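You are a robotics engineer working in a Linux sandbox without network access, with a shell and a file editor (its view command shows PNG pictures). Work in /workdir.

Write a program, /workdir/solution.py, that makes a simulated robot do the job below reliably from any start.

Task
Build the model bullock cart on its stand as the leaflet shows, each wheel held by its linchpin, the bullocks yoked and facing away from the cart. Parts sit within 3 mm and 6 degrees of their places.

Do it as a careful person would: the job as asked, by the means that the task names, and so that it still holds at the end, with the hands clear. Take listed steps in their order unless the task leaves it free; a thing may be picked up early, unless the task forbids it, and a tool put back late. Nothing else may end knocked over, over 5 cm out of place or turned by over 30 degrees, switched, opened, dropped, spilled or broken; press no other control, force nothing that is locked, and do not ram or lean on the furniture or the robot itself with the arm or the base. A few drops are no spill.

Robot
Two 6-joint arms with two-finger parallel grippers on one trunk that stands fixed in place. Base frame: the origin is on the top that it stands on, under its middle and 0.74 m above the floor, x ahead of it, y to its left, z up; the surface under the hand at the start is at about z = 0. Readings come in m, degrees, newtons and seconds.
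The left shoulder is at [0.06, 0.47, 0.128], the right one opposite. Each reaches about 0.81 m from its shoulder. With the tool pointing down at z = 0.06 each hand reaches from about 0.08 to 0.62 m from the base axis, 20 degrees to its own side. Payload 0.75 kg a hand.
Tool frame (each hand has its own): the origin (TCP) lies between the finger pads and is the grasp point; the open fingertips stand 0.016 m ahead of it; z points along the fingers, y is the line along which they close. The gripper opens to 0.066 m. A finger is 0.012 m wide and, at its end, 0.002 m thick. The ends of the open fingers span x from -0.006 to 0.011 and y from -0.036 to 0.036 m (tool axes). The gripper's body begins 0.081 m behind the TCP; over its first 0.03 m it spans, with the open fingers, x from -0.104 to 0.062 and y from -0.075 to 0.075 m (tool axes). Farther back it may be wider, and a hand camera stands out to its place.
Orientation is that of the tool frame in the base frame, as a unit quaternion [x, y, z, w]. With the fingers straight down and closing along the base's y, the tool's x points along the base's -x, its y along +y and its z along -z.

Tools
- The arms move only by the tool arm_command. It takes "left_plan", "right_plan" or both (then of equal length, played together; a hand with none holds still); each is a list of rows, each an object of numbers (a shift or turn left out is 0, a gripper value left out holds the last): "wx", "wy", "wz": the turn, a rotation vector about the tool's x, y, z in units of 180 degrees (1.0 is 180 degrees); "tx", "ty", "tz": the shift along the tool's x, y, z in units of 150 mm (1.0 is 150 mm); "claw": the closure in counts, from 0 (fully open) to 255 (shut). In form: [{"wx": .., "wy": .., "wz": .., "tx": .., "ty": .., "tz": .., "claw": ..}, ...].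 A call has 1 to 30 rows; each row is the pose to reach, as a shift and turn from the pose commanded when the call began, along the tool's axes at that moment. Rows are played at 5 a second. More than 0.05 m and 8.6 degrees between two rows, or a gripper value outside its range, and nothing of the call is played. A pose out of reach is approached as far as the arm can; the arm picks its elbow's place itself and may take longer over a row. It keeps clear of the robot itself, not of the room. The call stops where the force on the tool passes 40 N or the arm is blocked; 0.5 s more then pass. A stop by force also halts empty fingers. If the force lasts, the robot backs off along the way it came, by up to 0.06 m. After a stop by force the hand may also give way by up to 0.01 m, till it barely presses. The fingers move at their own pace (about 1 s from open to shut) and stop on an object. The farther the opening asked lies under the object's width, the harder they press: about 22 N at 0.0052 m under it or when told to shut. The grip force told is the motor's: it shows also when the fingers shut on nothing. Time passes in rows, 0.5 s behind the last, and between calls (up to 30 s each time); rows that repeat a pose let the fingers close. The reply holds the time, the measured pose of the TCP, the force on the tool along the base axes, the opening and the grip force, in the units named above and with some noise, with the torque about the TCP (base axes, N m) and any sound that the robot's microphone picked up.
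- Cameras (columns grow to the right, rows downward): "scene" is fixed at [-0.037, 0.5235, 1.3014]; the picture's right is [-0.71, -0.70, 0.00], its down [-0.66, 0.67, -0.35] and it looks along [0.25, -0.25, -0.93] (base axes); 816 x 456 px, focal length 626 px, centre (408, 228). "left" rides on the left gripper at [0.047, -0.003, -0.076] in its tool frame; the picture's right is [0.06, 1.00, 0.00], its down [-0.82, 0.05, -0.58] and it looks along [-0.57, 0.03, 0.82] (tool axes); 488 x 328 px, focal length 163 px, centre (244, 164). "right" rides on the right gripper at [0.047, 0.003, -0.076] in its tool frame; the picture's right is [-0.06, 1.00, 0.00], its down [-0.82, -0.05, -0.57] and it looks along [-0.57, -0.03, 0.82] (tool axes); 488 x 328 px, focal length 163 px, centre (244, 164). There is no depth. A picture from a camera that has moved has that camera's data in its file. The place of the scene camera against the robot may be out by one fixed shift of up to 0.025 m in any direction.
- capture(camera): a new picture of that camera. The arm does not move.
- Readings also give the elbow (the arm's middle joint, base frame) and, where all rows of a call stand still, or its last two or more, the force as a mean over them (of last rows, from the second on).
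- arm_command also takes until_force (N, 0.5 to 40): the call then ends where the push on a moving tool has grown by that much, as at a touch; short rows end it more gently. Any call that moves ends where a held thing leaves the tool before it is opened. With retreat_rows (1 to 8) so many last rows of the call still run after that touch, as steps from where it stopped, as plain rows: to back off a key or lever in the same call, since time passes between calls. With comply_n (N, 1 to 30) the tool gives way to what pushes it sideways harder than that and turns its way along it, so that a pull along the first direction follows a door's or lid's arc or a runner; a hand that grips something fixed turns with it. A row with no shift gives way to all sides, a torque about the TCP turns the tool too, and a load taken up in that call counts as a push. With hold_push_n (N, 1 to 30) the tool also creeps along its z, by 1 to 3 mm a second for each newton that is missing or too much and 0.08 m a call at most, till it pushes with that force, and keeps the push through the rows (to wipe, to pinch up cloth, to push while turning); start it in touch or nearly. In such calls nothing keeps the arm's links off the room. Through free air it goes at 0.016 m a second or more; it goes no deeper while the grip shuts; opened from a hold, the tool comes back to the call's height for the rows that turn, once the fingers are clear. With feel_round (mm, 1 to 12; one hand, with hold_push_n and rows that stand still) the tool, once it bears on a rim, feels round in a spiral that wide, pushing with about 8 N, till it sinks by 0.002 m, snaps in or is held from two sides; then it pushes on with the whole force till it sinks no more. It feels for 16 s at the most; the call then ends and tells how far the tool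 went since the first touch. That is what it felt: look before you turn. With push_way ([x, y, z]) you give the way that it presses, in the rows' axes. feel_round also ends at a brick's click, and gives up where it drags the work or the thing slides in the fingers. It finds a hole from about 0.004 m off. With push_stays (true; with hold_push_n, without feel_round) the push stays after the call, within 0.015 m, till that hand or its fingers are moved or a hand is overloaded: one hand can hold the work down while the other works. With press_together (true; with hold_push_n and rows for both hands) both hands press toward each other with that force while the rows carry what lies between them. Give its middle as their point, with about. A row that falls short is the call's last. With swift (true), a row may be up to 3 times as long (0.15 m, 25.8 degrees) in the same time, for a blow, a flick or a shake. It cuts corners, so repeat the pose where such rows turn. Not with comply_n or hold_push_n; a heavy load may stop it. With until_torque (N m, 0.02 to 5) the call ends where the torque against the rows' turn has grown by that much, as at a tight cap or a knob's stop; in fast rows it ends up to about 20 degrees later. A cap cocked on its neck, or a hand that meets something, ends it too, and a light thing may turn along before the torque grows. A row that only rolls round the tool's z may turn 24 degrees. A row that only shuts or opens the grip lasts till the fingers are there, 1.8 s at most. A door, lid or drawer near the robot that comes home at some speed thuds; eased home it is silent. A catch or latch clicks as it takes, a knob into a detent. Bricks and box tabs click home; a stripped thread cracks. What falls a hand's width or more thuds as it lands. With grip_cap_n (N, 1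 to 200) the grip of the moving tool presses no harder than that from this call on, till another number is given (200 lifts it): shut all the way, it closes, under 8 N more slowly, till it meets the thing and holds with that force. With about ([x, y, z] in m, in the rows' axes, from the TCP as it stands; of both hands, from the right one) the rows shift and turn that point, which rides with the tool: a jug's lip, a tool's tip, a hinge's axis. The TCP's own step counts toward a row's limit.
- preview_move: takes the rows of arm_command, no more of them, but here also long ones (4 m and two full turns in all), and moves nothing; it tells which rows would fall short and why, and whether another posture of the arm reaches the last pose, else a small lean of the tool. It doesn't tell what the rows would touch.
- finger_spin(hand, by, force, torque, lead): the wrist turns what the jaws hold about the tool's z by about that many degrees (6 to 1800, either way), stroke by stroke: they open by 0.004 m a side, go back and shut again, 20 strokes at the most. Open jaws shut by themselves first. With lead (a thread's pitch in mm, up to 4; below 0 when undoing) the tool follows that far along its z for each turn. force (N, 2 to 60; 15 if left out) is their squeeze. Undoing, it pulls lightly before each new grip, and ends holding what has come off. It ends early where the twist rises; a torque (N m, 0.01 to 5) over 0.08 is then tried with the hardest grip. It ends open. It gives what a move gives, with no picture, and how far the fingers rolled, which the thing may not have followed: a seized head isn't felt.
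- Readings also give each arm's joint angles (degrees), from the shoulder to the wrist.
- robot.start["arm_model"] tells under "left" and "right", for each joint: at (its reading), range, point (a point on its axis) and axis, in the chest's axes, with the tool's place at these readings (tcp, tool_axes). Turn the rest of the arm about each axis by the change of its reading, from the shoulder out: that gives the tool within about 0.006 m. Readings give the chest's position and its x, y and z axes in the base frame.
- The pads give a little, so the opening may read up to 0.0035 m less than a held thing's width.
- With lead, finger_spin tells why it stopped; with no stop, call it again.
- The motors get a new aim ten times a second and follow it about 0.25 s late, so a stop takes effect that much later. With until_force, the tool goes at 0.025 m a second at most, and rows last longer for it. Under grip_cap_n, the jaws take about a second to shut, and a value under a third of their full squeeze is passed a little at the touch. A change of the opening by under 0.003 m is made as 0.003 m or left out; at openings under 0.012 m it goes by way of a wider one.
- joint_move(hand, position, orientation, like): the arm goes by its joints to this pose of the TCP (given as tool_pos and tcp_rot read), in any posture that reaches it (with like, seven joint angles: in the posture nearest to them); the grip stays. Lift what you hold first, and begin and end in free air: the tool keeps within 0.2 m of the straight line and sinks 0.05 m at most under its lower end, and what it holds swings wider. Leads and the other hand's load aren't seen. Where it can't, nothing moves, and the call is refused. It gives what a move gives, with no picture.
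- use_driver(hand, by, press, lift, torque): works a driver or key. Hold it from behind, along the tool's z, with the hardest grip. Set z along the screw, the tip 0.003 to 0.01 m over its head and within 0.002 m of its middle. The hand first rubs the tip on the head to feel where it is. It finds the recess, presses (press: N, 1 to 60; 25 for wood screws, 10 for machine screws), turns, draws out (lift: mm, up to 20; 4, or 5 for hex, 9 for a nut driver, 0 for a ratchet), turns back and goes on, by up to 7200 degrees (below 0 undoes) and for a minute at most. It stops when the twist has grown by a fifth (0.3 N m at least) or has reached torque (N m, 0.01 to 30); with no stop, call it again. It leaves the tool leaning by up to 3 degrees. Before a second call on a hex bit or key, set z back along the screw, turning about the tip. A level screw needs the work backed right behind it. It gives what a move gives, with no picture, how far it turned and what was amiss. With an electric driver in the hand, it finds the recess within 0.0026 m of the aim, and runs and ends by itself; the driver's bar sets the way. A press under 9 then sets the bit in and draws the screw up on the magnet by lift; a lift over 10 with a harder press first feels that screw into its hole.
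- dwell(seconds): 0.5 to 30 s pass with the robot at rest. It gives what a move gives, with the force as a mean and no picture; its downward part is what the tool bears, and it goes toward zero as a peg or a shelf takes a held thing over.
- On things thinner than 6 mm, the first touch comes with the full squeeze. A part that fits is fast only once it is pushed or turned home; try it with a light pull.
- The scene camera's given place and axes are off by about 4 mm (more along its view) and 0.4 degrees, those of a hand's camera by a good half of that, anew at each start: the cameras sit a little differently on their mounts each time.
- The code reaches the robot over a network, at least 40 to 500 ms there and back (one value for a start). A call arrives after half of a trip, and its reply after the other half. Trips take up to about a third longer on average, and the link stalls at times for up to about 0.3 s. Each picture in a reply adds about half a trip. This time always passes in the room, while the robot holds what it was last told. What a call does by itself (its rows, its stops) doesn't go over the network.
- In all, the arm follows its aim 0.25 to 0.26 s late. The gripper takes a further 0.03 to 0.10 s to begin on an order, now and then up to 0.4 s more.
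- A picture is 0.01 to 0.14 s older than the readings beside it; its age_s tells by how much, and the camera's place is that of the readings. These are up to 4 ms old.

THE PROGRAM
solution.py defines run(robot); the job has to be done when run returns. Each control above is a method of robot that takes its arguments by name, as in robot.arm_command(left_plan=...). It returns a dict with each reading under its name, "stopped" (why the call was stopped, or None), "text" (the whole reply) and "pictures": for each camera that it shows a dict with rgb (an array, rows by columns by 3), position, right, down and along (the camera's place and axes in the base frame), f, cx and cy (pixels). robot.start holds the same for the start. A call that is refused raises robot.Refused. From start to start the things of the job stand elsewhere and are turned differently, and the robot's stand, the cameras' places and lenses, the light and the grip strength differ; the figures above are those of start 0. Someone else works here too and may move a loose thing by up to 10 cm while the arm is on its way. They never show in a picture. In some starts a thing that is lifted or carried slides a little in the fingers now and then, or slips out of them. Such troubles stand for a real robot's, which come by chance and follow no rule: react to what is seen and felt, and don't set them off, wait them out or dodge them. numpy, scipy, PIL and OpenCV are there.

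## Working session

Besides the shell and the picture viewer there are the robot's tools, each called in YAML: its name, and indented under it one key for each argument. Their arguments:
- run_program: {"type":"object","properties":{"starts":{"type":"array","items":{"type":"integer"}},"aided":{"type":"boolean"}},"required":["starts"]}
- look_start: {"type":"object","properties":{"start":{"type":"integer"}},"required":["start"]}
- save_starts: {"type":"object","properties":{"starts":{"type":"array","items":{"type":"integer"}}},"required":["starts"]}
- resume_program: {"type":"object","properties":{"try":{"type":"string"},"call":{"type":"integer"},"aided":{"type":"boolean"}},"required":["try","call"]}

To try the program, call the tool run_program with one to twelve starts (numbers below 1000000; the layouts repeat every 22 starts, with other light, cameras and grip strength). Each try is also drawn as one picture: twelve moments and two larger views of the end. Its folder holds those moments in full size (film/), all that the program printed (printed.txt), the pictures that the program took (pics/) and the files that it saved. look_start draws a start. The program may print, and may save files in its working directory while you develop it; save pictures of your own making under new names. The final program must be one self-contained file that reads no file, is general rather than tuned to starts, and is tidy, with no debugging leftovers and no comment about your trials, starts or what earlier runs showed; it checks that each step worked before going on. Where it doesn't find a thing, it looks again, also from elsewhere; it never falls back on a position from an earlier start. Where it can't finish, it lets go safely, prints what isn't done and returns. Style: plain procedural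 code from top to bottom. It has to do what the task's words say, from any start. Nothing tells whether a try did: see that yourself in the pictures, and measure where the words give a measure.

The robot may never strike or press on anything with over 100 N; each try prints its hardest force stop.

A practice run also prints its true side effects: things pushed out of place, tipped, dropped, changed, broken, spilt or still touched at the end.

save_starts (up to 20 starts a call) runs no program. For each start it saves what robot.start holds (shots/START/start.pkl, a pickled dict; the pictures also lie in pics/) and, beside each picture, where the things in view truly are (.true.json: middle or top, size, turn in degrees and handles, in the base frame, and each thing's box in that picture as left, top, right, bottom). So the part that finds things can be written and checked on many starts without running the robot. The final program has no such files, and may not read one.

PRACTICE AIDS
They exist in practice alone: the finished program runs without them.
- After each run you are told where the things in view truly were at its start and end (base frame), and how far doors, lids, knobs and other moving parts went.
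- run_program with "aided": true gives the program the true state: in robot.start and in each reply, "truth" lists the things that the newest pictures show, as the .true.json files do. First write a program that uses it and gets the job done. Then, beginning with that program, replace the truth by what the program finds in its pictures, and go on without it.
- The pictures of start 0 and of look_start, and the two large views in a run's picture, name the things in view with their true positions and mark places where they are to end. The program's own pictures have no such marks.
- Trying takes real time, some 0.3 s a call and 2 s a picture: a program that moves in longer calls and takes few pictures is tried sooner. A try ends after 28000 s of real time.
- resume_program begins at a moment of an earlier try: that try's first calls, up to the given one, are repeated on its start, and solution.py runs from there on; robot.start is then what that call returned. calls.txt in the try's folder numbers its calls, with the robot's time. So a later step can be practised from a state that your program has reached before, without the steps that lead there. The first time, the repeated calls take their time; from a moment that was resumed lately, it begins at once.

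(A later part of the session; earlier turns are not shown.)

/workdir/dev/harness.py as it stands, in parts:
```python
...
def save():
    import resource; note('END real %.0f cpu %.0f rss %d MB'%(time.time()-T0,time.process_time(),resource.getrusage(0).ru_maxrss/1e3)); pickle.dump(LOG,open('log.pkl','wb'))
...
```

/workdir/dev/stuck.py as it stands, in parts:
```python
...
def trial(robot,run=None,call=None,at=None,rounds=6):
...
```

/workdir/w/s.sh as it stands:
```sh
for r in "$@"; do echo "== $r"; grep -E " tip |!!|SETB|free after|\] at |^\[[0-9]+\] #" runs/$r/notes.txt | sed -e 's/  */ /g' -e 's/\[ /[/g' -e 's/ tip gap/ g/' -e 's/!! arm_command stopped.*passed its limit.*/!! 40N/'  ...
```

resume_program:
  try: "086_start1"
  call: 197
  aided: true

```text
start 1: the program ran to its end; ended at 402 s after 16 calls; force stops 0; side effects: none; picture: runs/089_start1/film.png
truly, at the start (base frame, m): cart stand middle [0.306, 0.19, 0.04], turned -95.0 degrees; cart wheel middle [0.405, 0.525, 0.044], turned 0.0 degrees; brass linchpin middle [0.215, 0.528, 0.023], turned -164.0 degrees; cart side rail middle [0.396, -0.107, 0.026], turned -94.0 degrees; cart wheel middle [0.405, 0.45, 0.044], turned 0.0 degrees; brass linchpin middle [0.194, 0.403, 0.006], turned -180.0 degrees; cart side rail middle [0.392, -0.162, 0.026], turned -94.0 degrees; white toy bullock middle [0.394, 0.37, 0.047], turned -90.0 degrees; black toy bullock middle [0.399, -0.047, 0.047], turned -94.0 degrees; cart bed middle [0.339, 0.022, 0.035], turned -94.0 degrees; cart yoke middle [0.246, -0.102, 0.027], turned -94.0 degrees; green peg doll middle [0.219, 0.594, 0.021], turned -124.0 degrees; cart body board middle [0.329, -0.057, 0.011], turned -94.0 degrees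; green cloth middle [0.388, -0.278, 0.024], its own corners [[0.388, -0.267, 0.001], [0.304, -0.326, 0.002], [0.439, -0.246, 0.033], [0.515, -0.295, 0.001]], 17% lying open; cart leaflet middle [0.603, 0.222, 0.133], turned -92.0 degrees; cart wheel board middle [0.345, 0.45, 0.007], turned -90.0 degrees
truly, at the end (base frame, m): cart stand middle [0.306, 0.19, 0.04], turned -95.0 degrees; cart wheel middle [0.375, 0.228, 0.057], turned 175.0 degrees; brass linchpin middle [0.204, 0.519, 0.006], turned -4.0 degrees; cart side rail middle [0.396, -0.107, 0.026], turned -94.0 degrees; cart wheel middle [0.367, 0.139, 0.057], turned -5.0 degrees; brass linchpin middle [0.194, 0.403, 0.006], turned -180.0 degrees; cart side rail middle [0.392, -0.162, 0.026], turned -94.0 degrees; white toy bullock middle [0.389, 0.363, 0.047], turned -94.0 degrees; black toy bullock middle [0.399, -0.047, 0.047], turned -94.0 degrees; cart bed middle [0.339, 0.022, 0.035], turned -94.0 degrees; cart yoke middle [0.246, -0.102, 0.027], turned -94.0 degrees; green peg doll middle [0.219, 0.595, 0.021], turned -125.0 degrees; cart wheel board middle [0.346, 0.446, 0.007], turned -95.0 degrees; white plug middle [0.259, 0.704, 0.02], turned -90.0 degrees; yellow plug middle [0.259, -0.434, 0.02], turned -90.0 degrees; yellow plug middle [0.259, -0.392, 0.02], turned -90.0 degrees
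```

```bash
cd /workdir; sh w/s.sh 089_start1 | grep -v hover; cat > solution.py <<'EOF'
import sys; sys.path.insert(0,'/workdir/dev')
from stuck import *
def run(robot):
  try: trial(robot,rounds=7)
  finally: save()
EOF
```

```text
== 089_start1
[200] shut g 8 F [1 0 0] pin [222 534 28] t16 B [346 452 7] -92
[202] up 2.30 g 8 F [2 3 -11] pin [225 534 32] t2 B [346 446 8] -95
[204] up 5.60 g 6 F [0 1 -8] pin [223 534 36] t1 B [346 446 7] -95
[206] up 8.70 g 6 F [-1 0 -5] pin [223 536 39] t1 B [346 446 7] -95
[208] lowered g 6 F [3 3 4] pin [226 531 33] t1 B [346 446 7] -95
[211] off g 26 F [1 0 -7] pin [204 519 6] t90 B [346 446 7] -95
[213] later g 26 F [1 0 -6] pin [204 519 6] t90 B [346 446 7] -95
```

```bash
cd /workdir; cat solution.py; cat w/mk.sh; cat w/s.sh; wc -l src/*.py; cat src/p8y_stuck.py
```

```text
import sys; sys.path.insert(0,'/workdir/dev')
from stuck import *
def run(robot):
  try: trial(robot,rounds=7)
  finally: save()
# mk.sh            -> dev wrapper; mk.sh run call -> resume wrapper
if [ -n "$1" ]; then X="resume(robot,'$1',$2)"; else X="lib.run(Rob(robot))"; fi
cat > /workdir/solution.py <<F
import sys; sys.path.insert(0,'/workdir/dev')
from harness import *
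def run(robot):
  try: $X
  finally: save()
F
for r in "$@"; do echo "== $r"; grep -E " tip |!!|SETB|free after|\] at |^\[[0-9]+\] #" runs/$r/notes.txt | sed -e 's/  */ /g' -e 's/\[ /[/g' -e 's/ tip gap/ g/' -e 's/!! arm_command stopped.*passed its limit.*/!! 40N/' | cut -c1-${W:-125}; done
   197 src/p1_geometry.py
   117 src/p2_shapes.py
   266 src/p3_edges.py
   140 src/p4_filter.py
   318 src/p5_motion.py
   208 src/p6_looking.py
   258 src/p6x_search.py
   304 src/p7_planning.py
   274 src/p8_actions.py
    68 src/p8x_pins.py
   158 src/p8y_stuck.py
    85 src/p9_job.py
  2393 total


# ---------------------------------------------------------------- freeing a linchpin that is stuck in its board
# A pin that is driven into the wood beside the holes cannot be pulled: the board comes with it. It does
# give way along the board, so it is tipped over, and then its head is pressed down to lever the shaft out.

BOARD_TOP, COLLAR = 14 * MM, 12.7 * MM * Z
PIN_HOLES = np.array([(-80, 20), (-80, 80), (80, -20), (80, -80)]) * MM


def tilt_of(pin):
    return np.arccos(np.clip(place_of(pin)[2, 2], -1, 1))


def height_of(pin, board):
    return relative(board, pin)[0][2, 3]


def board_holding(part):
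    """The board in whose wood a part is stuck, if it is."""
    for board in world.landmarks[1:]:
        tip = relative(board, part)[0][:3, 3]
        buried = (abs(tip) < (0.145, 0.13, BOARD_TOP - 2 * MM)).all() and tilt_of(part) < 75 * DEG
        in_hole = tilt_of(part) < 12 * DEG and norm(PIN_HOLES - tip[:2], axis=1).min() < 8 * MM
        if part.form is PIN and buried and not in_hole:
            return board
    return None


def foot_of(pin, board):
    """A frame on the board under a pin's collar, with x along the board as the pin leans or else ahead."""
    top, pose = place_of(board) @ frame(BOARD_TOP * Z), place_of(pin)
    along = top[:3, 0] * np.sign(top[:3, 0] @ (pose[:3, 2] + 0.25 * X))
    return frame(np.r_[apply(pose, COLLAR)[:2], top[2, 3]], np.c_[along, np.cross(Z, along), Z])


def fingers_at(point, closing):
    """The two poses of a hand that points down with its fingertips at a point (mm)."""
    return [grip.tool for grip in grips(point, closing, -Z, 0, [0], 0)]


def back_off(arm, gap):
    """Opens the fingers and draws them back, also if a knock should stop them."""
    for _ in range(3):
        if play(arm, [command_for(arm, readings_for(arm, place_of(arm) @ frame(-30 * MM * Z)))] * 3, gap):
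            return


def hover_at(pin, board, tools, gap):
    """Brings a hand, along its fingers, to the best of some poses in the frame of a pin's foot."""
    def tool(out):
        return foot_of(pin, board) @ tools[choice] @ frame(-out * MM * Z)

    scene, way = obstacles(pin), -(foot_of(pin, board) @ tools[0])[:3, 2] * 25 * MM
    costs = np.array([reach_costs(arm, scene, foot_of(pin, board) @ tools, gap, way) for arm in world.arms])
    if np.isinf(costs.min()):
        raise Setback("no room to work the %s loose" % pin.name)
    side, choice = np.unravel_index(costs.argmin(), costs.shape)
    arm = world.arms[side]
    park(arm.other)
    set_gap(arm, max(gap, 12 * MM))
    travel(arm, tool(36))
    settle(arm, line_between(arm, tool(36), tool(26)), FINGERTIPS, 0.6, 1.5 * MM, 3)
    if look(arm, pin) is False:
        raise Setback("the %s is not where it was" % pin.name)
    set_gap(arm, gap)
    settle(arm, line_between(arm, tool(20), tool(0)), FINGERTIPS, 0.8, 0.7 * MM, 4)
    note("# hover", choice, costs[side], to_twist(inv(tool(0)) @ place_of(arm)) * U6)
    return arm


def bear_down(arm, way, force):
    """Moves the hand on along a way in short steps, until it pushes down with some force."""
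    step = readings_for(arm, frame(unit(way) * MM) @ place_of(arm)) - arm.joints
    for _ in range(round(norm(way) / MM)):
        if arm.push > force or not play(arm, [arm.command + step] * 2):
            break
    probe("down")  # dev


def roll_over(pin, board):
    """Takes the head loosely between the fingers, rolls it along the board and lets go, all in one short stroke."""
    wide, snug = 21 * MM, 12.3 * MM
    astride = frame(np.array([6.5, 0, 2.5]) * MM) @ turn(Y, 18 * DEG) @ frame(-wide / 2 * X)
    arm = hover_at(pin, board, [astride @ tool for tool in fingers_at((0, 0, 0), X)], wide)
    pivot = foot_of(pin, board) @ frame(2.75 * MM * X)
    tools = [pivot @ turn(Y, angle * DEG) @ inv(pivot) @ place_of(arm) for angle in (0, 0, 7, 14, 21, 27, 27, 27)]
    tools += [frame(3 * MM * Z) @ tools[-1] @ frame(-back * MM * Z) for back in (0, 8, 20, 30)]
    line = np.array([readings_for(arm, tool) for tool in tools])
    path = command_for(arm, line, np.outer([1] * 8 + [0] * 4, np.sign(line[7] - line[0])))
    reply = world.robot.arm_command(**plan_for(arm, path, [snug] * 8 + [wide] * 4))
    take_readings(reply)
    renew_command(arm)
    if reply["stopped"]:
        back_off(arm, wide)
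    world.robot.dwell(seconds=5)


def pluck(arm):
    """Pulls on a pin that has nearly come out, so slowly that the board stays behind, and lays it down beside."""
    set_gap(arm, arm.gap, 2)
    set_gap(arm, 0)
    here = place_of(arm)
    probe("shut")  # dev
    for _ in range(3):
        follow(arm, line_between(arm, place_of(arm), frame(3 * MM * Z) @ place_of(arm), 0.12 * MM))
        probe("up", (place_of(arm) - here)[2, 3] / MM)  # dev
    follow(arm, line_between(arm, place_of(arm), frame(np.array([0, -4, 2]) * MM) @ here, 1 * MM))
    probe("lowered")  # dev
    set_gap(arm, 26 * MM)


def draw_out(pin, board):
    """Holds the board down to either side of a leaning pin for as long as that works its way up, then takes it."""
    arm = hover_at(pin, board, fingers_at((9, 0, 3), Y), 26 * MM)
    bear_down(arm, -14 * MM * Z, 15)
    heights = [height_of(pin, board)]
    while len(heights) < 5 or heights[-1] > heights[-4] + 0.7 * MM:
        world.robot.dwell(seconds=5)
        disturb(pin, 1.5)
        seen = look(arm, pin)
        probe("hold", bool(seen), relative(board, pin)[0][:3, 3] / MM, tilt_of(pin) / DEG)  # dev
        heights.append(height_of(pin, board) * bool(seen))
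    checkpoint("risen")
    if heights[-1] > 8 * MM and tilt_of(pin) < 40 * DEG:
        pluck(arm)
    shift(arm, 35 * MM * Z)


def press_flat(pin, board):
    """Presses on the head of a pin that has toppled, with the groove between the fingertips."""
    arm = hover_at(pin, board, fingers_at((15, 1.2 * (-1) ** pin.efforts, 22), Y), 3 * MM)
    bear_down(arm, foot_of(pin, board)[:3, :3] @ (-5 * MM, 0, -14 * MM), 25)
    shift(arm, 35 * MM * Z)


def work_loose(pin, board):
    """Takes the next step in freeing a pin, and finds it again."""
    pin.efforts += 1
    if pin.efforts > 14:
        raise Defeat("the %s is stuck fast in its board" % pin.name)
    note("# stuck", relative(board, pin)[0][:3, 3] / MM, tilt_of(pin) / DEG)
    axes = frame(axes=foot_of(pin, board)[:3, :3])
    tipped = [axes @ turn(Y, tilt * DEG) for tilt in (15, 27, 39, 49, 57)]
    tipped = [frame((BOARD_TOP + 5.8 * MM - SUPPORT) * Z) @ pose @ frame(-PIN.middle) for pose in tipped]
    for part in world.parts:
        if part.form is PIN:
            part.rests = resting_poses(PIN, part.twins, part.kind.rests) + tipped
    try:
        (roll_over if tilt_of(pin) < 13 * DEG else draw_out if tilt_of(pin) < 40 * DEG else press_flat)(pin, board)
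    finally:
        probe("off")  # dev
        disturb(board, 3)
        disturb(pin, 2)
        world.knocks = 0
    if not inspect(pin):
        find(pin, [])
    probe("found", middle_of(pin) / MM, tilt_of(pin) / DEG)  # dev
```

```bash
cd /workdir; sed -n 1,80p dev/stuck.py
```

```text
from harness import *
S=Record()
def sunk():
    T=[t for t in world.robot.truth if 'linchpin' in t['name']]
    return min(T,key=lambda t:norm(np.array(t['centre'])-S.at),default=None)
def rep(tag):
    a=world.arms[0]; take_picture(a); r=world.robot.last; t=sunk(); b=[t for t in world.robot.truth if 'wheel board' in t['name']]
    f=lambda t:f"{np.round(np.array(t['centre'])*1e3).astype(int)} t{t['tilt']} y{t['yaw']:.0f}"
    if t and norm(np.array(t['centre'])-S.at)<.045: S.at=np.array(t['centre'])
    else: t=None
    note(tag,"tip","gap %.1f"%(a.gap/MM),"F",np.round(r["left_force"]).astype(int),"pin",f(t) if t else None,"board",f(b[0]) if b else None)
    return t
def begin(robot):
    B=quick(robot)
    pins=[p for p in world.parts if p.form is PIN and p.known and place_of(p)[2,2]>.9]
    S.pin=max(pins,key=lambda p:middle_of(p)[1]); S.at=middle_of(S.pin); inspect(S.pin); checkpoint('begun'); return S.pin
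def refresh():
    """put the pin and the board where they truly are, then look"""
    a=world.arms[0]; pin=S.pin
    if a.held: a.held=None
    rep('refresh'); t=sunk(); put(pin,frame(np.array(t['centre'])-.0185*Z),spread(1.5,.5))
    for t in world.robot.truth:
        if 'wheel board' in t['name']: put(world.landmarks[1],truth_pose(t),spread((1.5,1.5,.3),(.05,.05,.7)))
        if t['name'] in('cart wheel','white toy bullock'):
            b=min(world.parts,key=lambda b:norm(middle_of(b)-t['centre']))
            if b.known: put(b,truth_pose(t),spread(1.5,1.5))
    inspect(pin)
def hover(point,closing,toward,lean,depth,width=11.5,spare=10):
    a=world.arms[0]; pin=S.pin; base=frame(place_of(pin)[:3,3])
    G=grips(point,closing,toward,width,[lean],depth,0,spare)
    g=min(G,key=lambda g:strain(a,base@g.tool)); return grip_like(g,tool=inv(place_of(pin))@base@g.tool)
def go(tools,**kw):
    a=world.arms[0]; path=[command_for(a,readings_for(a,t)) for t in tools]; return play(a,path+path[-1:],**kw)
def about(c,axis,deg): return frame(c)@turn(axis,deg*DEG)@frame(-c)
def leave():
    a=world.arms[0]; set_gap(a,.03); a.held=None; attach(S.pin,None); shift(a,Z*.04)
def axes_of_board(sign=1):
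    bx=place_of(world.landmarks[1])[:3,0]; bx=bx*np.sign(bx[0])*sign; return bx,np.cross(Z,bx)
def foot(sign=1):
    bx,by=axes_of_board(sign); return frame(np.r_[middle_of(S.pin)[:2],.014],np.c_[bx,by,Z])
def best(tools,gap,way=Z*.028):
    a=world.arms[0]; c=reach_costs(a,obstacles(),np.array(tools),gap,way); note('costs',np.sort(c)[:4]); assert np.isfinite(c.min()); return tools[c.argmin()]
def reach(rel,gap,way=Z*.028):
    """bring the open hand to a pose given in the frame of the pin's foot"""
    a=world.arms[0]; pin=S.pin; T=lambda o:frame(way*o)@foot()@rel
    set_gap(a,gap); travel(a,T(1.3)); look(a,pin); settle(a,line_between(a,T(1.3),T(.8)),FINGERTIPS,.6,1.5*MM,3); look(a,pin)
    for _ in range(3):
        line=line_between(a,T(.9),T(0))
        if off_line(a,line,FINGERTIPS,.8)<.9*MM: break
        settle(a,line,FINGERTIPS,.8,.7*MM,5); look(a,pin)
    note('at',to_twist(inv(T(0))@place_of(a))*U6,place_of(a)[:3,:3].T.ravel())
def choose(rels,gap,way=Z*.028):
    a=world.arms[0]; c=reach_costs(a,obstacles(),foot()@np.array(rels),gap,way); note('costs',np.sort(c)[:4]); return rels[c.argmin()]
def wait(s): r=world.robot.dwell(seconds=s); take_readings(r)
CP={1:131,8:131,14:133,17:134,21:142}; AT={1:(215,528),8:(310,524),14:(217,465),17:(206,532),21:(221,520)}
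def again(robot,at=None):
    n=start_no(); reboot(robot,f'042_start{n}',CP[n]); S.at=np.r_[at or AT[n],20]*MM
    S.pin=min([p for p in world.parts if p.form is PIN],key=lambda p:norm(middle_of(p)-S.at))
    S.board=min(world.landmarks[1:],key=lambda b:norm(middle_of(b)-S.at)); world.landmarks[1:]=sorted(world.landmarks[1:],key=lambda b:b is not S.board)
    inspect(S.pin)
def press_offset(arm,q,point,force):
    tool,points,directions=linkage(arm.side,q); levers=(np.cross(apply(tool,point)-points,-Z)*directions).sum(1)
    return levers*(0,1.97,1.46,5.3,2.4,0)*DEG*force/15
FACES={'outer+':(np.c_[Y,X,-Z],(3.7,.8,15.7),26),'outer-':(np.c_[-Y,-X,-Z],(3.7,-.8,15.7),26),'near':(np.c_[-X,Y,-Z],(-1.4,0,15.7),20),'far':(np.c_[X,-Y,-Z],(8.9,0,15.7),11)}
def lever(face,sign,d,force,start,end,step=4):
    a=world.arms[0]; pin=S.pin; R,pivot,flare=FACES[face]; pivot=np.array(pivot)*MM
    def T(lean,up=0): return F@frame(np.array([-d,0,up])*MM)@turn(Y,lean*DEG)@frame(np.zeros(3),R)@frame(-pivot)
    F=foot(sign); note('#strain',[strain(a,T(l)).round(1) for l in (start,(start+end)/2,end)],'clear',[(clearances(obstacles(pin),T(l,1),hand_balls(0)[30:]).min()/MM).round(1) for l in (start,end)],joints_at('left',T(end))/DEG)
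    set_gap(a,.002); travel(a,T(start,35)); look(a,pin); F=foot(sign)
    settle(a,line_between(a,T(start,30),T(start,4)),FINGERTIPS,1,.7*MM,4); look(a,pin); F=foot(sign); rep('before')
    up=0; last=a.joints
    for k,lean in enumerate([start]*2+list(np.arange(start+step,end+.1,step))):
        q=readings_for(a,T(lean,up)); ways=np.sign(q-last)*(abs(q-last)>.002); last=q
        c=command_for(a,q,ways*(k>1))+press_offset(a,q,pivot,force)
        ok=play(a,[c,c]); at=apply(inv(F)@place_of(a),pivot)/MM; up=at[2]
        t=rep(f'{lean:.0f} piv {at.round(1)}')
        if t and t['tilt']>80: break
    shift(a,Z*.04); set_gap(a,.04); rep('off')
def true_state(sign):
    """tilt and centre from the truth, in the board's foot frame"""
```

```bash
cd /workdir; grep -n "def trial" -A32 dev/stuck.py; cat src/p9_job.py
```

```text
163:def trial(robot,run=None,call=None,at=None,rounds=6):
164-    n=start_no(); later(robot,run or f'042_start{n}',call or CP[n],at or AT[n]); pin=S.pin
165-    if place_of(pin)[2,2]<-.5: find(pin,[])
166-    for k in range(rounds):
167-        try:
168-            confirm(pin); b=board_holding(pin)
169-            if not b: say('free after',k,middle_of(pin)/MM,tilt_of(pin)/DEG); checkpoint('free'); pick(pin); probe('picked'); break
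170-            checkpoint('stuck'); work_loose(pin,b)
171-            if pin.parent: say('free after',k,'held',middle_of(pin)/MM); break
172-        except (Setback,Loss) as s: note('# SETB',s)
173-    checkpoint('end')
174-def hold(force,times,secs):
175-    pin=S.pin; board=board_holding(pin); wide,lean=27*MM,turn(Y,20*DEG); between=frame(np.array([12,0,2.5])*MM)@lean@frame(-wide/2*X)
176-    arm,tool=hover_at(pin,board,between@np.array([g.tool for g in grips((0,0,0),X,-Z,0,[0],0)]),wide)
177-    PROBE[0]=False; bear_down(arm,tool,-14*MM*Z,force,1*MM); PROBE[0]=True
178-    for k in range(times): wait(secs); probe('hold')
179-def lean_hand(arm, axis, angles, pressing):
180-    here = place_of(arm); tip = apply(here, FINGERTIPS)[0]; last = arm.joints
181-    for angle in angles:
182-        q = readings_for(arm, frame(tip) @ turn(axis, angle * DEG) @ frame(-tip) @ here)
183-        c = command_for(arm, q, np.sign(q - last) * (abs(q - last) > .002)) + pressing; last = q
184-        ok = play(arm, [c, c]); probe('lean', angle, (apply(place_of(arm), FINGERTIPS)[0] - tip) / MM)
185-def pry(robot):
186-    n=start_no(); later(robot,f'042_start{n}',CP[n],AT[n]); pin=S.pin; confirm(pin); board=board_holding(pin)
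187-    s=-1 if n==1 else 1
188-    start=frame(np.array([-16*s,0,2])*MM)@turn(Y,-8*s*DEG)
189-    arm=hover_at(pin,board,start@np.array([g.tool for g in grips((0,0,0),X,-Z,0,[0],0)]),0)
190-    axis=foot_of(pin,board)[:3,1]*s
191-    bear_down(arm,-14*MM*Z,13); pressing=arm.command-command_for(arm,arm.joints); note('# pressing',pressing/DEG)
192-    lean_hand(arm,axis,np.arange(4,29,4),pressing)
193-    lean_hand(arm,axis,-np.arange(7,29,7),pressing)
194-    bear_down(arm,-10*MM*Z,18); checkpoint('leaned')
195-    for _ in range(8):


# ---------------------------------------------------------------- the job


def advance(part):
    """Does the next thing that a part needs."""
    for arm in world.arms:
        if arm.held and arm.held is not part:
            set_down(arm)
    for mark in world.landmarks:
        if mark.misses > 1 and (mark is world.stand or part.parent not in world.arms):
            confirm(mark)
    if part.base is world.bed and world.bed.misses > 1:
        check(world.bed)
    elif part.parent in world.arms:
        goal, grip = plan_held(part.parent, part)
        if grip:
            hand_over(part.parent, part, grip)
        else:
            seat(part.parent, part, goal)
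    else:
        confirm(part)
        if is_seated(part):
            rest_on_base(part)
            check(part)
        if board_holding(part):
            work_loose(part, board_holding(part))
        elif not part.done:
            pick(part)


def build():
    """Works through the parts in their order. At every third setback a part is laid down and the cart looked over."""
    for _ in range(250):
        part = next((part for part in world.parts if not part.done), None)
        if not part:
            return
        try:
            advance(part)
        except (Setback, Loss) as setback:
            say(setback)
            part.tries += 1
            if part.tries > 15:
                raise Defeat(setback) from None
            if part.tries % 3 == 0:
                with suppress(Setback, Loss):
                    if part.parent in world.arms:
                        set_down(part.parent)
                    if part.tries % 6 == 0 and not any(arm.held for arm in world.arms):
                        survey()
                    review()
        checkpoint(part.name + " done" * part.done)
    raise Defeat("the work makes no headway")


def review():
    """Looks once more at all that has been built."""
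    for part in filter(attrgetter("done"), world.parts):
        disturb(part, 0.5)
        with suppress(Setback):
            check(part)
    note("review", [part.name for part in world.parts if not part.done])


def run(robot):
    set_up(robot)
    list_things()
    try:
        survey()
        checkpoint("survey")
        for _ in range(3):
            build()
            review()
            if all(part.done for part in world.parts):
                break
    except Trouble as trouble:
        print("Stopped:", trouble)
    for arm in world.arms * 3:
        with suppress(Trouble):
            if arm.held:
                set_down(arm)
            park(arm)
    left = [part.name for part in world.parts if part.askew or not part.done]
    print("Not in place: " + ", ".join(left) if left else "The cart is built.")
```

resume_program:
  try: "042_start8"
  call: 131
  aided: true

```text
start 8: the program ran to its end; ended at 437 s after 85 calls; force stops 0; side effects: cart pin is still touched; picture: runs/090_start8/film.png
truly, at the start (base frame, m): cart stand middle [0.313, 0.203, 0.04], turned -95.0 degrees; cart wheel middle [0.397, 0.523, 0.044], turned 1.0 degrees; brass linchpin middle [0.31, 0.524, 0.02], turned -15.0 degrees; cart side rail middle [0.4, -0.089, 0.026], turned -84.0 degrees; cart wheel middle [0.399, 0.448, 0.044], turned 1.0 degrees; brass linchpin middle [0.258, 0.465, 0.023], turned -89.0 degrees; cart side rail middle [0.406, -0.144, 0.026], turned -84.0 degrees; white toy bullock middle [0.39, 0.368, 0.047], turned -89.0 degrees; black toy bullock middle [0.393, -0.03, 0.047], turned -84.0 degrees; cart bed middle [0.322, 0.028, 0.035], turned -84.0 degrees; cart yoke middle [0.252, -0.11, 0.027], turned -84.0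 degrees; green peg doll middle [0.382, 0.611, 0.021], turned -102.0 degrees; cart body board middle [0.326, -0.052, 0.011], turned -84.0 degrees; green cloth middle [0.388, -0.278, 0.024], its own corners [[0.388, -0.267, 0.001], [0.304, -0.326, 0.002], [0.439, -0.246, 0.033], [0.515, -0.295, 0.001]], 17% lying open; cart leaflet middle [0.603, 0.141, 0.133], turned -90.0 degrees; cart wheel board middle [0.339, 0.447, 0.007], turned -89.0 degrees
truly, at the end (base frame, m): cart stand middle [0.313, 0.203, 0.04], turned -95.0 degrees; cart wheel middle [0.373, 0.153, 0.057], turned -5.0 degrees; cart side rail middle [0.4, -0.089, 0.026], turned -84.0 degrees; cart wheel middle [0.382, 0.241, 0.057], turned 174.0 degrees; brass linchpin middle [0.263, 0.47, 0.05], turned -89.0 degrees; cart side rail middle [0.406, -0.144, 0.026], turned -84.0 degrees; white toy bullock middle [0.39, 0.367, 0.047], turned -92.0 degrees; black toy bullock middle [0.393, -0.03, 0.047], turned -84.0 degrees; cart bed middle [0.322, 0.028, 0.035], turned -84.0 degrees; cart yoke middle [0.252, -0.11, 0.027], turned -84.0 degrees; green peg doll middle [0.382, 0.611, 0.021], turned -102.0 degrees; cart wheel board middle [0.343, 0.448, 0.007], turned -91.0 degrees; yellow plug middle [0.259, -0.434, 0.02], turned -90.0 degrees; yellow plug middle [0.259, -0.392, 0.02], turned -90.0 degrees; green plug middle [0.259, -0.476, 0.02], turned -90.0 degrees; green plug middle [0.259, -0.518, 0.02], turned -90.0 degrees
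[203] free after 2 [277.49 468.45  21.38] 0.96
```

resume_program:
  try: "042_start17"
  call: 134
  aided: true

```text
start 17: the program ran to its end; ended at 594 s after 149 calls; force stops 0; side effects: cart pin is still touched; picture: runs/091_start17/film.png
truly, at the start (base frame, m): cart stand middle [0.333, 0.206, 0.04], turned -90.0 degrees; cart wheel middle [0.374, 0.514, 0.044], turned -3.0 degrees; brass linchpin middle [0.206, 0.532, 0.02], turned -178.0 degrees; cart side rail middle [0.4, -0.084, 0.026], turned -93.0 degrees; cart wheel middle [0.369, 0.44, 0.044], turned -3.0 degrees; brass linchpin middle [0.245, 0.397, 0.02], turned 134.0 degrees; cart side rail middle [0.396, -0.139, 0.026], turned -93.0 degrees; white toy bullock middle [0.354, 0.36, 0.047], turned -93.0 degrees; black toy bullock middle [0.402, -0.024, 0.047], turned -93.0 degrees; cart bed middle [0.341, 0.045, 0.035], turned -93.0 degrees; cart yoke middle [0.25, -0.08, 0.027], turned -93.0 degrees; green peg doll middle [0.363, 0.65, 0.021], turned -80.0 degrees; cart body board middle [0.332, -0.035, 0.011], turned -93.0 degrees; green cloth middle [0.388, -0.278, 0.024], its own corners [[0.387, -0.268, 0.001], [0.304, -0.326, 0.002], [0.439, -0.246, 0.033], [0.515, -0.295, 0.001]], 17% lying open; cart leaflet middle [0.603, 0.252, 0.133], turned -89.0 degrees; cart wheel board middle [0.309, 0.444, 0.007], turned -94.0 degrees
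truly, at the end (base frame, m): cart stand middle [0.333, 0.206, 0.04], turned -90.0 degrees; cart wheel middle [0.398, 0.162, 0.057], turned -180.0 degrees; brass linchpin middle [0.278, 0.525, 0.049], turned 81.0 degrees; cart side rail middle [0.4, -0.084, 0.026], turned -93.0 degrees; cart wheel middle [0.398, 0.251, 0.057], turned -3.0 degrees; brass linchpin middle [0.255, 0.379, 0.02], turned 107.0 degrees; cart side rail middle [0.396, -0.139, 0.026], turned -93.0 degrees; white toy bullock middle [0.355, 0.348, 0.047], turned -96.0 degrees; black toy bullock middle [0.402, -0.024, 0.047], turned -93.0 degrees; cart bed middle [0.341, 0.045, 0.035], turned -93.0 degrees; cart yoke middle [0.25, -0.08, 0.027], turned -93.0 degrees; green peg doll middle [0.363, 0.65, 0.021], turned -80.0 degrees; cart wheel board middle [0.316, 0.431, 0.007], turned -96.0 degrees; white plug middle [0.259, 0.704, 0.02], turned -90.0 degrees; yellow plug middle [0.259, -0.434, 0.02], turned -90.0 degrees; yellow plug middle [0.259, -0.392, 0.02], turned -90.0 degrees
[260] free after 5 [275.67 524.4   20.5 ] 89.83
[270] free after 6 [276.09 523.93  19.98] 90.07
```

```bash
cd /workdir; sh w/s.sh 090_start8 091_start17 | grep -v hover
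```

```text
== 090_start8
[133] # stuck [-27.01 77.78 -0.42] 0.88
[144] off g 21 F [-4 -1 -1] pin [311 523 20] t23 B [338 446 7] -89
[147] found [328.4 522.5 15.7] 14.30 g 21 F [3 0 4] pin [311 523 20] t27 B [338 446 7] -89
[149] # stuck [-34.87 79.4 2.54] 29.22
[162] down g 26 F [1 1 16] pin [314 524 21] t47 B [338 447 7] -89
[165] hold 1.00 [-31.8 77.5 7.2] 37.60 g 26 F [0 1 16] pin [316 524 23] t44 B [338 447 7] -89
[168] hold 1.00 [-30.6 79. 9.2] 38.90 g 26 F [-2 0 15] pin [317 524 26] t40 B [338 447 7] -89
[171] hold 1.00 [-29.8 78.6 10. ] 38.70 g 26 F [-1 0 15] pin [317 524 27] t36 B [338 447 7] -89
[174] hold 1.00 [-29.5 78.9 10.3] 36.90 g 26 F [-2 0 15] pin [317 524 27] t35 B [338 447 7] -89
[177] hold 1.00 [-29.5 79. 10.7] 35.30 g 26 F [-3 0 15] pin [317 524 27] t34 B [338 447 7] -89
[180] hold 1.00 [-29.2 78.9 10.6] 34.30 g 26 F [-1 -1 14] pin [317 524 27] t34 B [338 447 7] -89
[183] shut g 7 F [4 4 0] pin [317 526 29] t18 B [341 447 7] -90
[185] up 2.50 g 6 F [2 0 -7] pin [318 526 34] t4 B [343 448 7] -91
[187] up 5.30 g 6 F [0 -1 -7] pin [318 526 37] t4 B [343 448 7] -91
[189] up 7.70 g 6 F [2 -1 -8] pin [318 526 40] t4 B [343 448 7] -91
[191] lowered g 6 F [2 1 5] pin [319 522 33] t4 B [343 448 7] -91
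[194] off g 26 F [0 0 -7] pin [264 470 23] t2 B [343 448 7] -91
[201] found [277.4 468.7 23.9] 0.80 g 26 F [1 -1 3] pin [264 470 23] t2 B [343 448 7] -91
[203] free after 2 [277.49 468.45 21.38] 0.96
[212] at grip [0.75 0.27 -0.01 0.12 0.05 0.22]
[216] picked g 11 F [0 0 -8] pin [263 470 50] t2 B [343 448 7] -91
== 091_start17
[139] # stuck [-108.68 81.05 2.04] 0.30
[149] off g 21 F [4 1 -1] pin [204 526 20] t4 B [311 439 7] -93
[152] found [202.4 524.8 19.3] 0.70 g 21 F [8 1 -2] pin [204 526 20] t1 B [311 439 7] -93
[154] # stuck [-110.96 81.76 0.67] 0.30
[165] off g 21 F [0 0 1] pin [204 523 20] t7 B [312 437 7] -92
[168] found [201.4 523. 18.2] 1.10 g 21 F [8 -1 -2] pin [203 523 20] t1 B [312 437 7] -92
[170] # stuck [-112.35 81.48 1.32] 0.87
[180] off g 21 F [0 0 0] pin [204 525 20] t1 B [313 436 7] -93
[183] found [202.7 523.5 19.7] 0.70 g 21 F [8 0 -2] pin [204 525 20] t1 B [313 436 7] -93
[185] # stuck [-113.16 81.53 1.11] 1.00
[195] off g 21 F [0 0 1] pin [208 526 20] t26 B [315 437 7] -94
[198] found [205.7 525.3 18.5] 21.90 g 21 F [9 1 -2] pin [208 526 20] t26 B [315 437 7] -94
[200] # stuck [-119.55 81.43 3.29] 23.74
[213] down g 25 F [-5 0 21] pin [208 526 21] t27 B [315 437 7] -94
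[216] hold 1.00 [-119.4 82.2 4.7] 26.30 g 25 F [-5 0 23] pin [209 526 23] t26 B [315 437 7] -94
[219] hold 1.00 [-117.9 82.3 6.4] 24.70 g 25 F [-5 -1 22] pin [210 526 25] t24 B [315 437 7] -94
[222] hold 1.00 [-116.4 82.7 7.9] 23.60 g 25 F [-6 0 23] pin [210 527 28] t22 B [315 437 7] -94
[225] hold 1.00 [-116.4 83.1 8.3] 23.10 g 25 F [-5 0 22] pin [210 527 27] t22 B [315 437 7] -94
[228] hold 1.00 [-116. 83.2 8.7] 22.30 g 25 F [-4 0 21] pin [211 527 27] t22 B [315 437 7] -94
[231] hold 1.00 [-115.9 83. 9.1] 22.10 g 25 F [-5 -1 22] pin [211 527 27] t22 B [315 437 7] -94
[234] hold 1.00 [-115.4 83.1 9.1] 21.60 g 25 F [-6 0 21] pin [211 527 27] t22 B [315 437 7] -94
[237] hold 1.00 [-115.5 83. 9.3] 22.30 g 25 F [-5 0 22] pin [212 527 28] t21 B [315 437 7] -94
[240] shut g 8 F [-3 -1 1] pin [213 525 28] t15 B [316 434 7] -95
[242] up 2.10 g 8 F [2 0 -10] pin [213 525 32] t4 B [316 432 8] -96
[244] up 5.10 g 7 F [2 0 -7] pin [213 525 34] t4 B [316 431 7] -96
[246] up 7.90 g 7 F [1 -1 -6] pin [214 525 37] t3 B [316 431 7] -96
[248] lowered g 7 F [3 1 12] pin [214 522 32] t8 B [316 431 7] -96
[251] off g 26 F [2 2 -7] pin [277 525 20] t90 B [316 431 7] -96
[258] found [276. 524.4 20.3] 89.80 g 26 F [-2 -1 3] pin [277 525 20] t90 B [316 431 7] -96
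[260] free after 5 [275.67 524.4 20.5 ] 89.83
[266] !! arm_command None t: 554.8 left hand out of reach, approached as far as the arm can: row 7 (row 7: the arm would meet
[268] # SETB the left arm was stopped near its goal
[270] free after 6 [276.09 523.93 19.98] 90.07
[279] at grip [-0.5 -0.47 0.24 -0.22 -0.18 -0.29]
[283] picked g 11 F [1 0 -8] pin [278 524 49] t91 B [316 431 7] -96
```

```bash
cd /workdir; cat w/last.py; cat w/v.py | head -40; sed -n '/^\[19[0-9]\]/p' runs/090_start8/notes.txt | cut -c1-200 | head -40
```

```text
# last.py run idx,idx,... [scale] : raw pictures (negative idx from the end)
import sys; sys.path.insert(0,'/workdir/dev')
from lib import *
from PIL import Image
L=load(sys.argv[1]); s=float(sys.argv[3]) if len(sys.argv)>3 else 2
ims=[]
for i in sys.argv[2].split(','):
    im=L[int(i)]['rgb']
    if len(sys.argv)>4:
        x0,y0,x1,y1=map(int,sys.argv[4].split(',')); im=im[y0:y1,x0:x1]
    ims.append(cv2.resize(np.ascontiguousarray(im),None,fx=s,fy=s,interpolation=cv2.INTER_CUBIC))
Image.fromarray(np.hstack(ims)).save('/workdir/w/a.png'); print(len(L))
# v.py run idx,idx,a-b [size] [cols] [name to zoom on|-] 
import sys; sys.path.insert(0,'/workdir/dev')
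from lib import *
L=load(sys.argv[1])
I=[]
for s in sys.argv[2].split(','):
    I+=list(range(int(s.split('-')[0]),int(s.split('-')[1])+1)) if '-' in s else [int(s)]
size=float(sys.argv[3]) if len(sys.argv)>3 else 1; cols=int(sys.argv[4]) if len(sys.argv)>4 else 3; name=sys.argv[5] if len(sys.argv)>5 else '-'; bare=len(sys.argv)>6
ims=[]
for i in I:
    if i>=len(L): continue
    e=L[i]; p=Record(rgb=e['rgb']); F=e['fits']
    if name=='-': ims.append(draw(p,[] if bare else F,size,text=f"{i} {e['side'][0]} "+' '.join(f.name[:6]+('' if f.ok else '!') for f in F)))
    else:
        C=[f for f in F if name in f.name]
        if C: ims.append(zoom(p,[] if bare else F,int(size),f"{i} {e['side'][0]} "+C[-1].text,pad=22,centre=C[-1:]))
tile(ims,cols)
[191] lowered tip gap 6 F [2 1 5] pin [319 522  33] t4 B [343 448   7] -91
[194] off tip gap 26 F [ 0  0 -7] pin [264 470  23] t2 B [343 448   7] -91
[194] views left left linchpin 45 45 32.78 (np.float64(0.1094036229720252), np.float64(0.16940362297202521))
[196]  pic26 l left linchpin n9 s0.11 m0.07 e-3.5 x1 REJECT
[196] identify left linchpin False [] 
[198] identify left linchpin False [2.11] [277.09 468.76  23.84]
```

View /workdir/runs/090_start8/film.png

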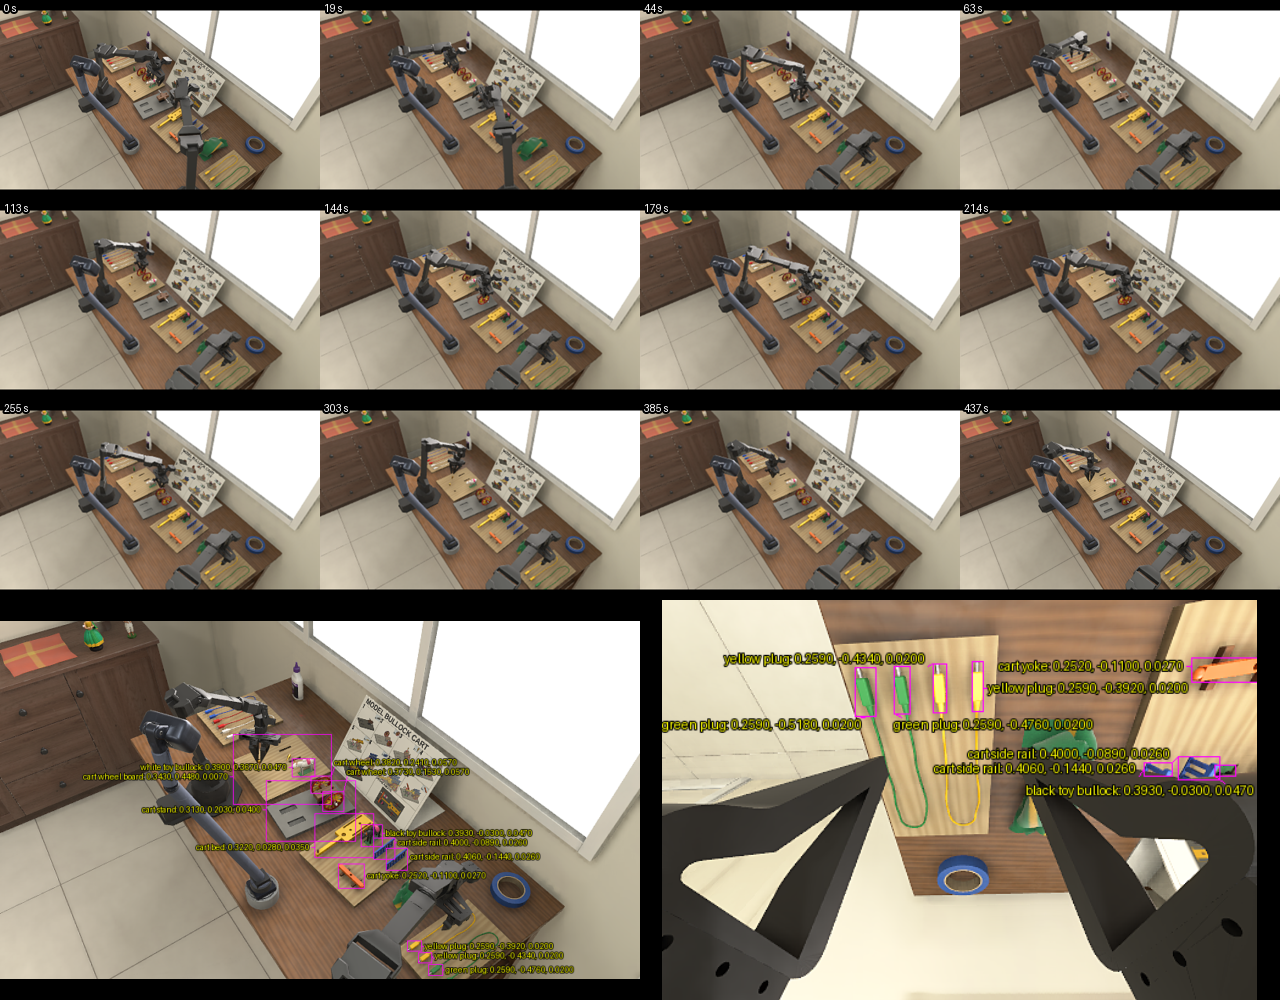

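```bash
cd /workdir; export OMP_NUM_THREADS=1; grep -n "pic[0-9]" runs/090_start8/notes.txt | tail -22 | cut -c1-150; python3 w/v.py 090_start8 20-31 0.8 4 - bare
```

```text
2:[133]  pic0 l left linchpin n49 s0.98 m0.91 e2.9 x4 
6:[137]  pic1 l left linchpin n47 s0.90 m0.88 e2.8 x2 
12:[146]  pic3 l left linchpin n41 s0.95 m0.84 e2.2 x7 
15:[149]  pic5 l left linchpin n46 s0.96 m0.90 e2.8 x3 WIDE 
19:[153]  pic6 l left linchpin n65 s0.82 m0.75 e2.4 x2 
24:[164]  pic8 l left linchpin n100 s0.91 m0.80 e3.5 x5 
26:[167]  pic10 l left linchpin n111 s0.94 m0.84 e4.1 x2 
28:[170]  pic12 l left linchpin n116 s0.97 m0.85 e4.2 x0 
30:[173]  pic14 l left linchpin n103 s0.84 m0.81 e3.8 x0 
32:[176]  pic16 l left linchpin n109 s0.87 m0.82 e4.0 x0 
34:[179]  pic18 l left linchpin n102 s0.86 m0.82 e3.9 x0 
44:[196]  pic26 l left linchpin n9 s0.11 m0.07 e-3.5 x1 REJECT
50:[203]  pic30 l left linchpin n41 s0.98 m0.93 e2.7 x1 
54:[206]  pic31 l left linchpin n23 s1.00 m0.98 e2.0 x0 
56:[208]  pic32 l left linchpin n26 s1.00 m0.91 e1.9 x0 
60:[212]  pic33 l left linchpin n32 s1.00 m0.71 e1.0 x0 
63:[215]  pic34 l left linchpin n44 s0.98 m0.79 e1.9 x1 
```

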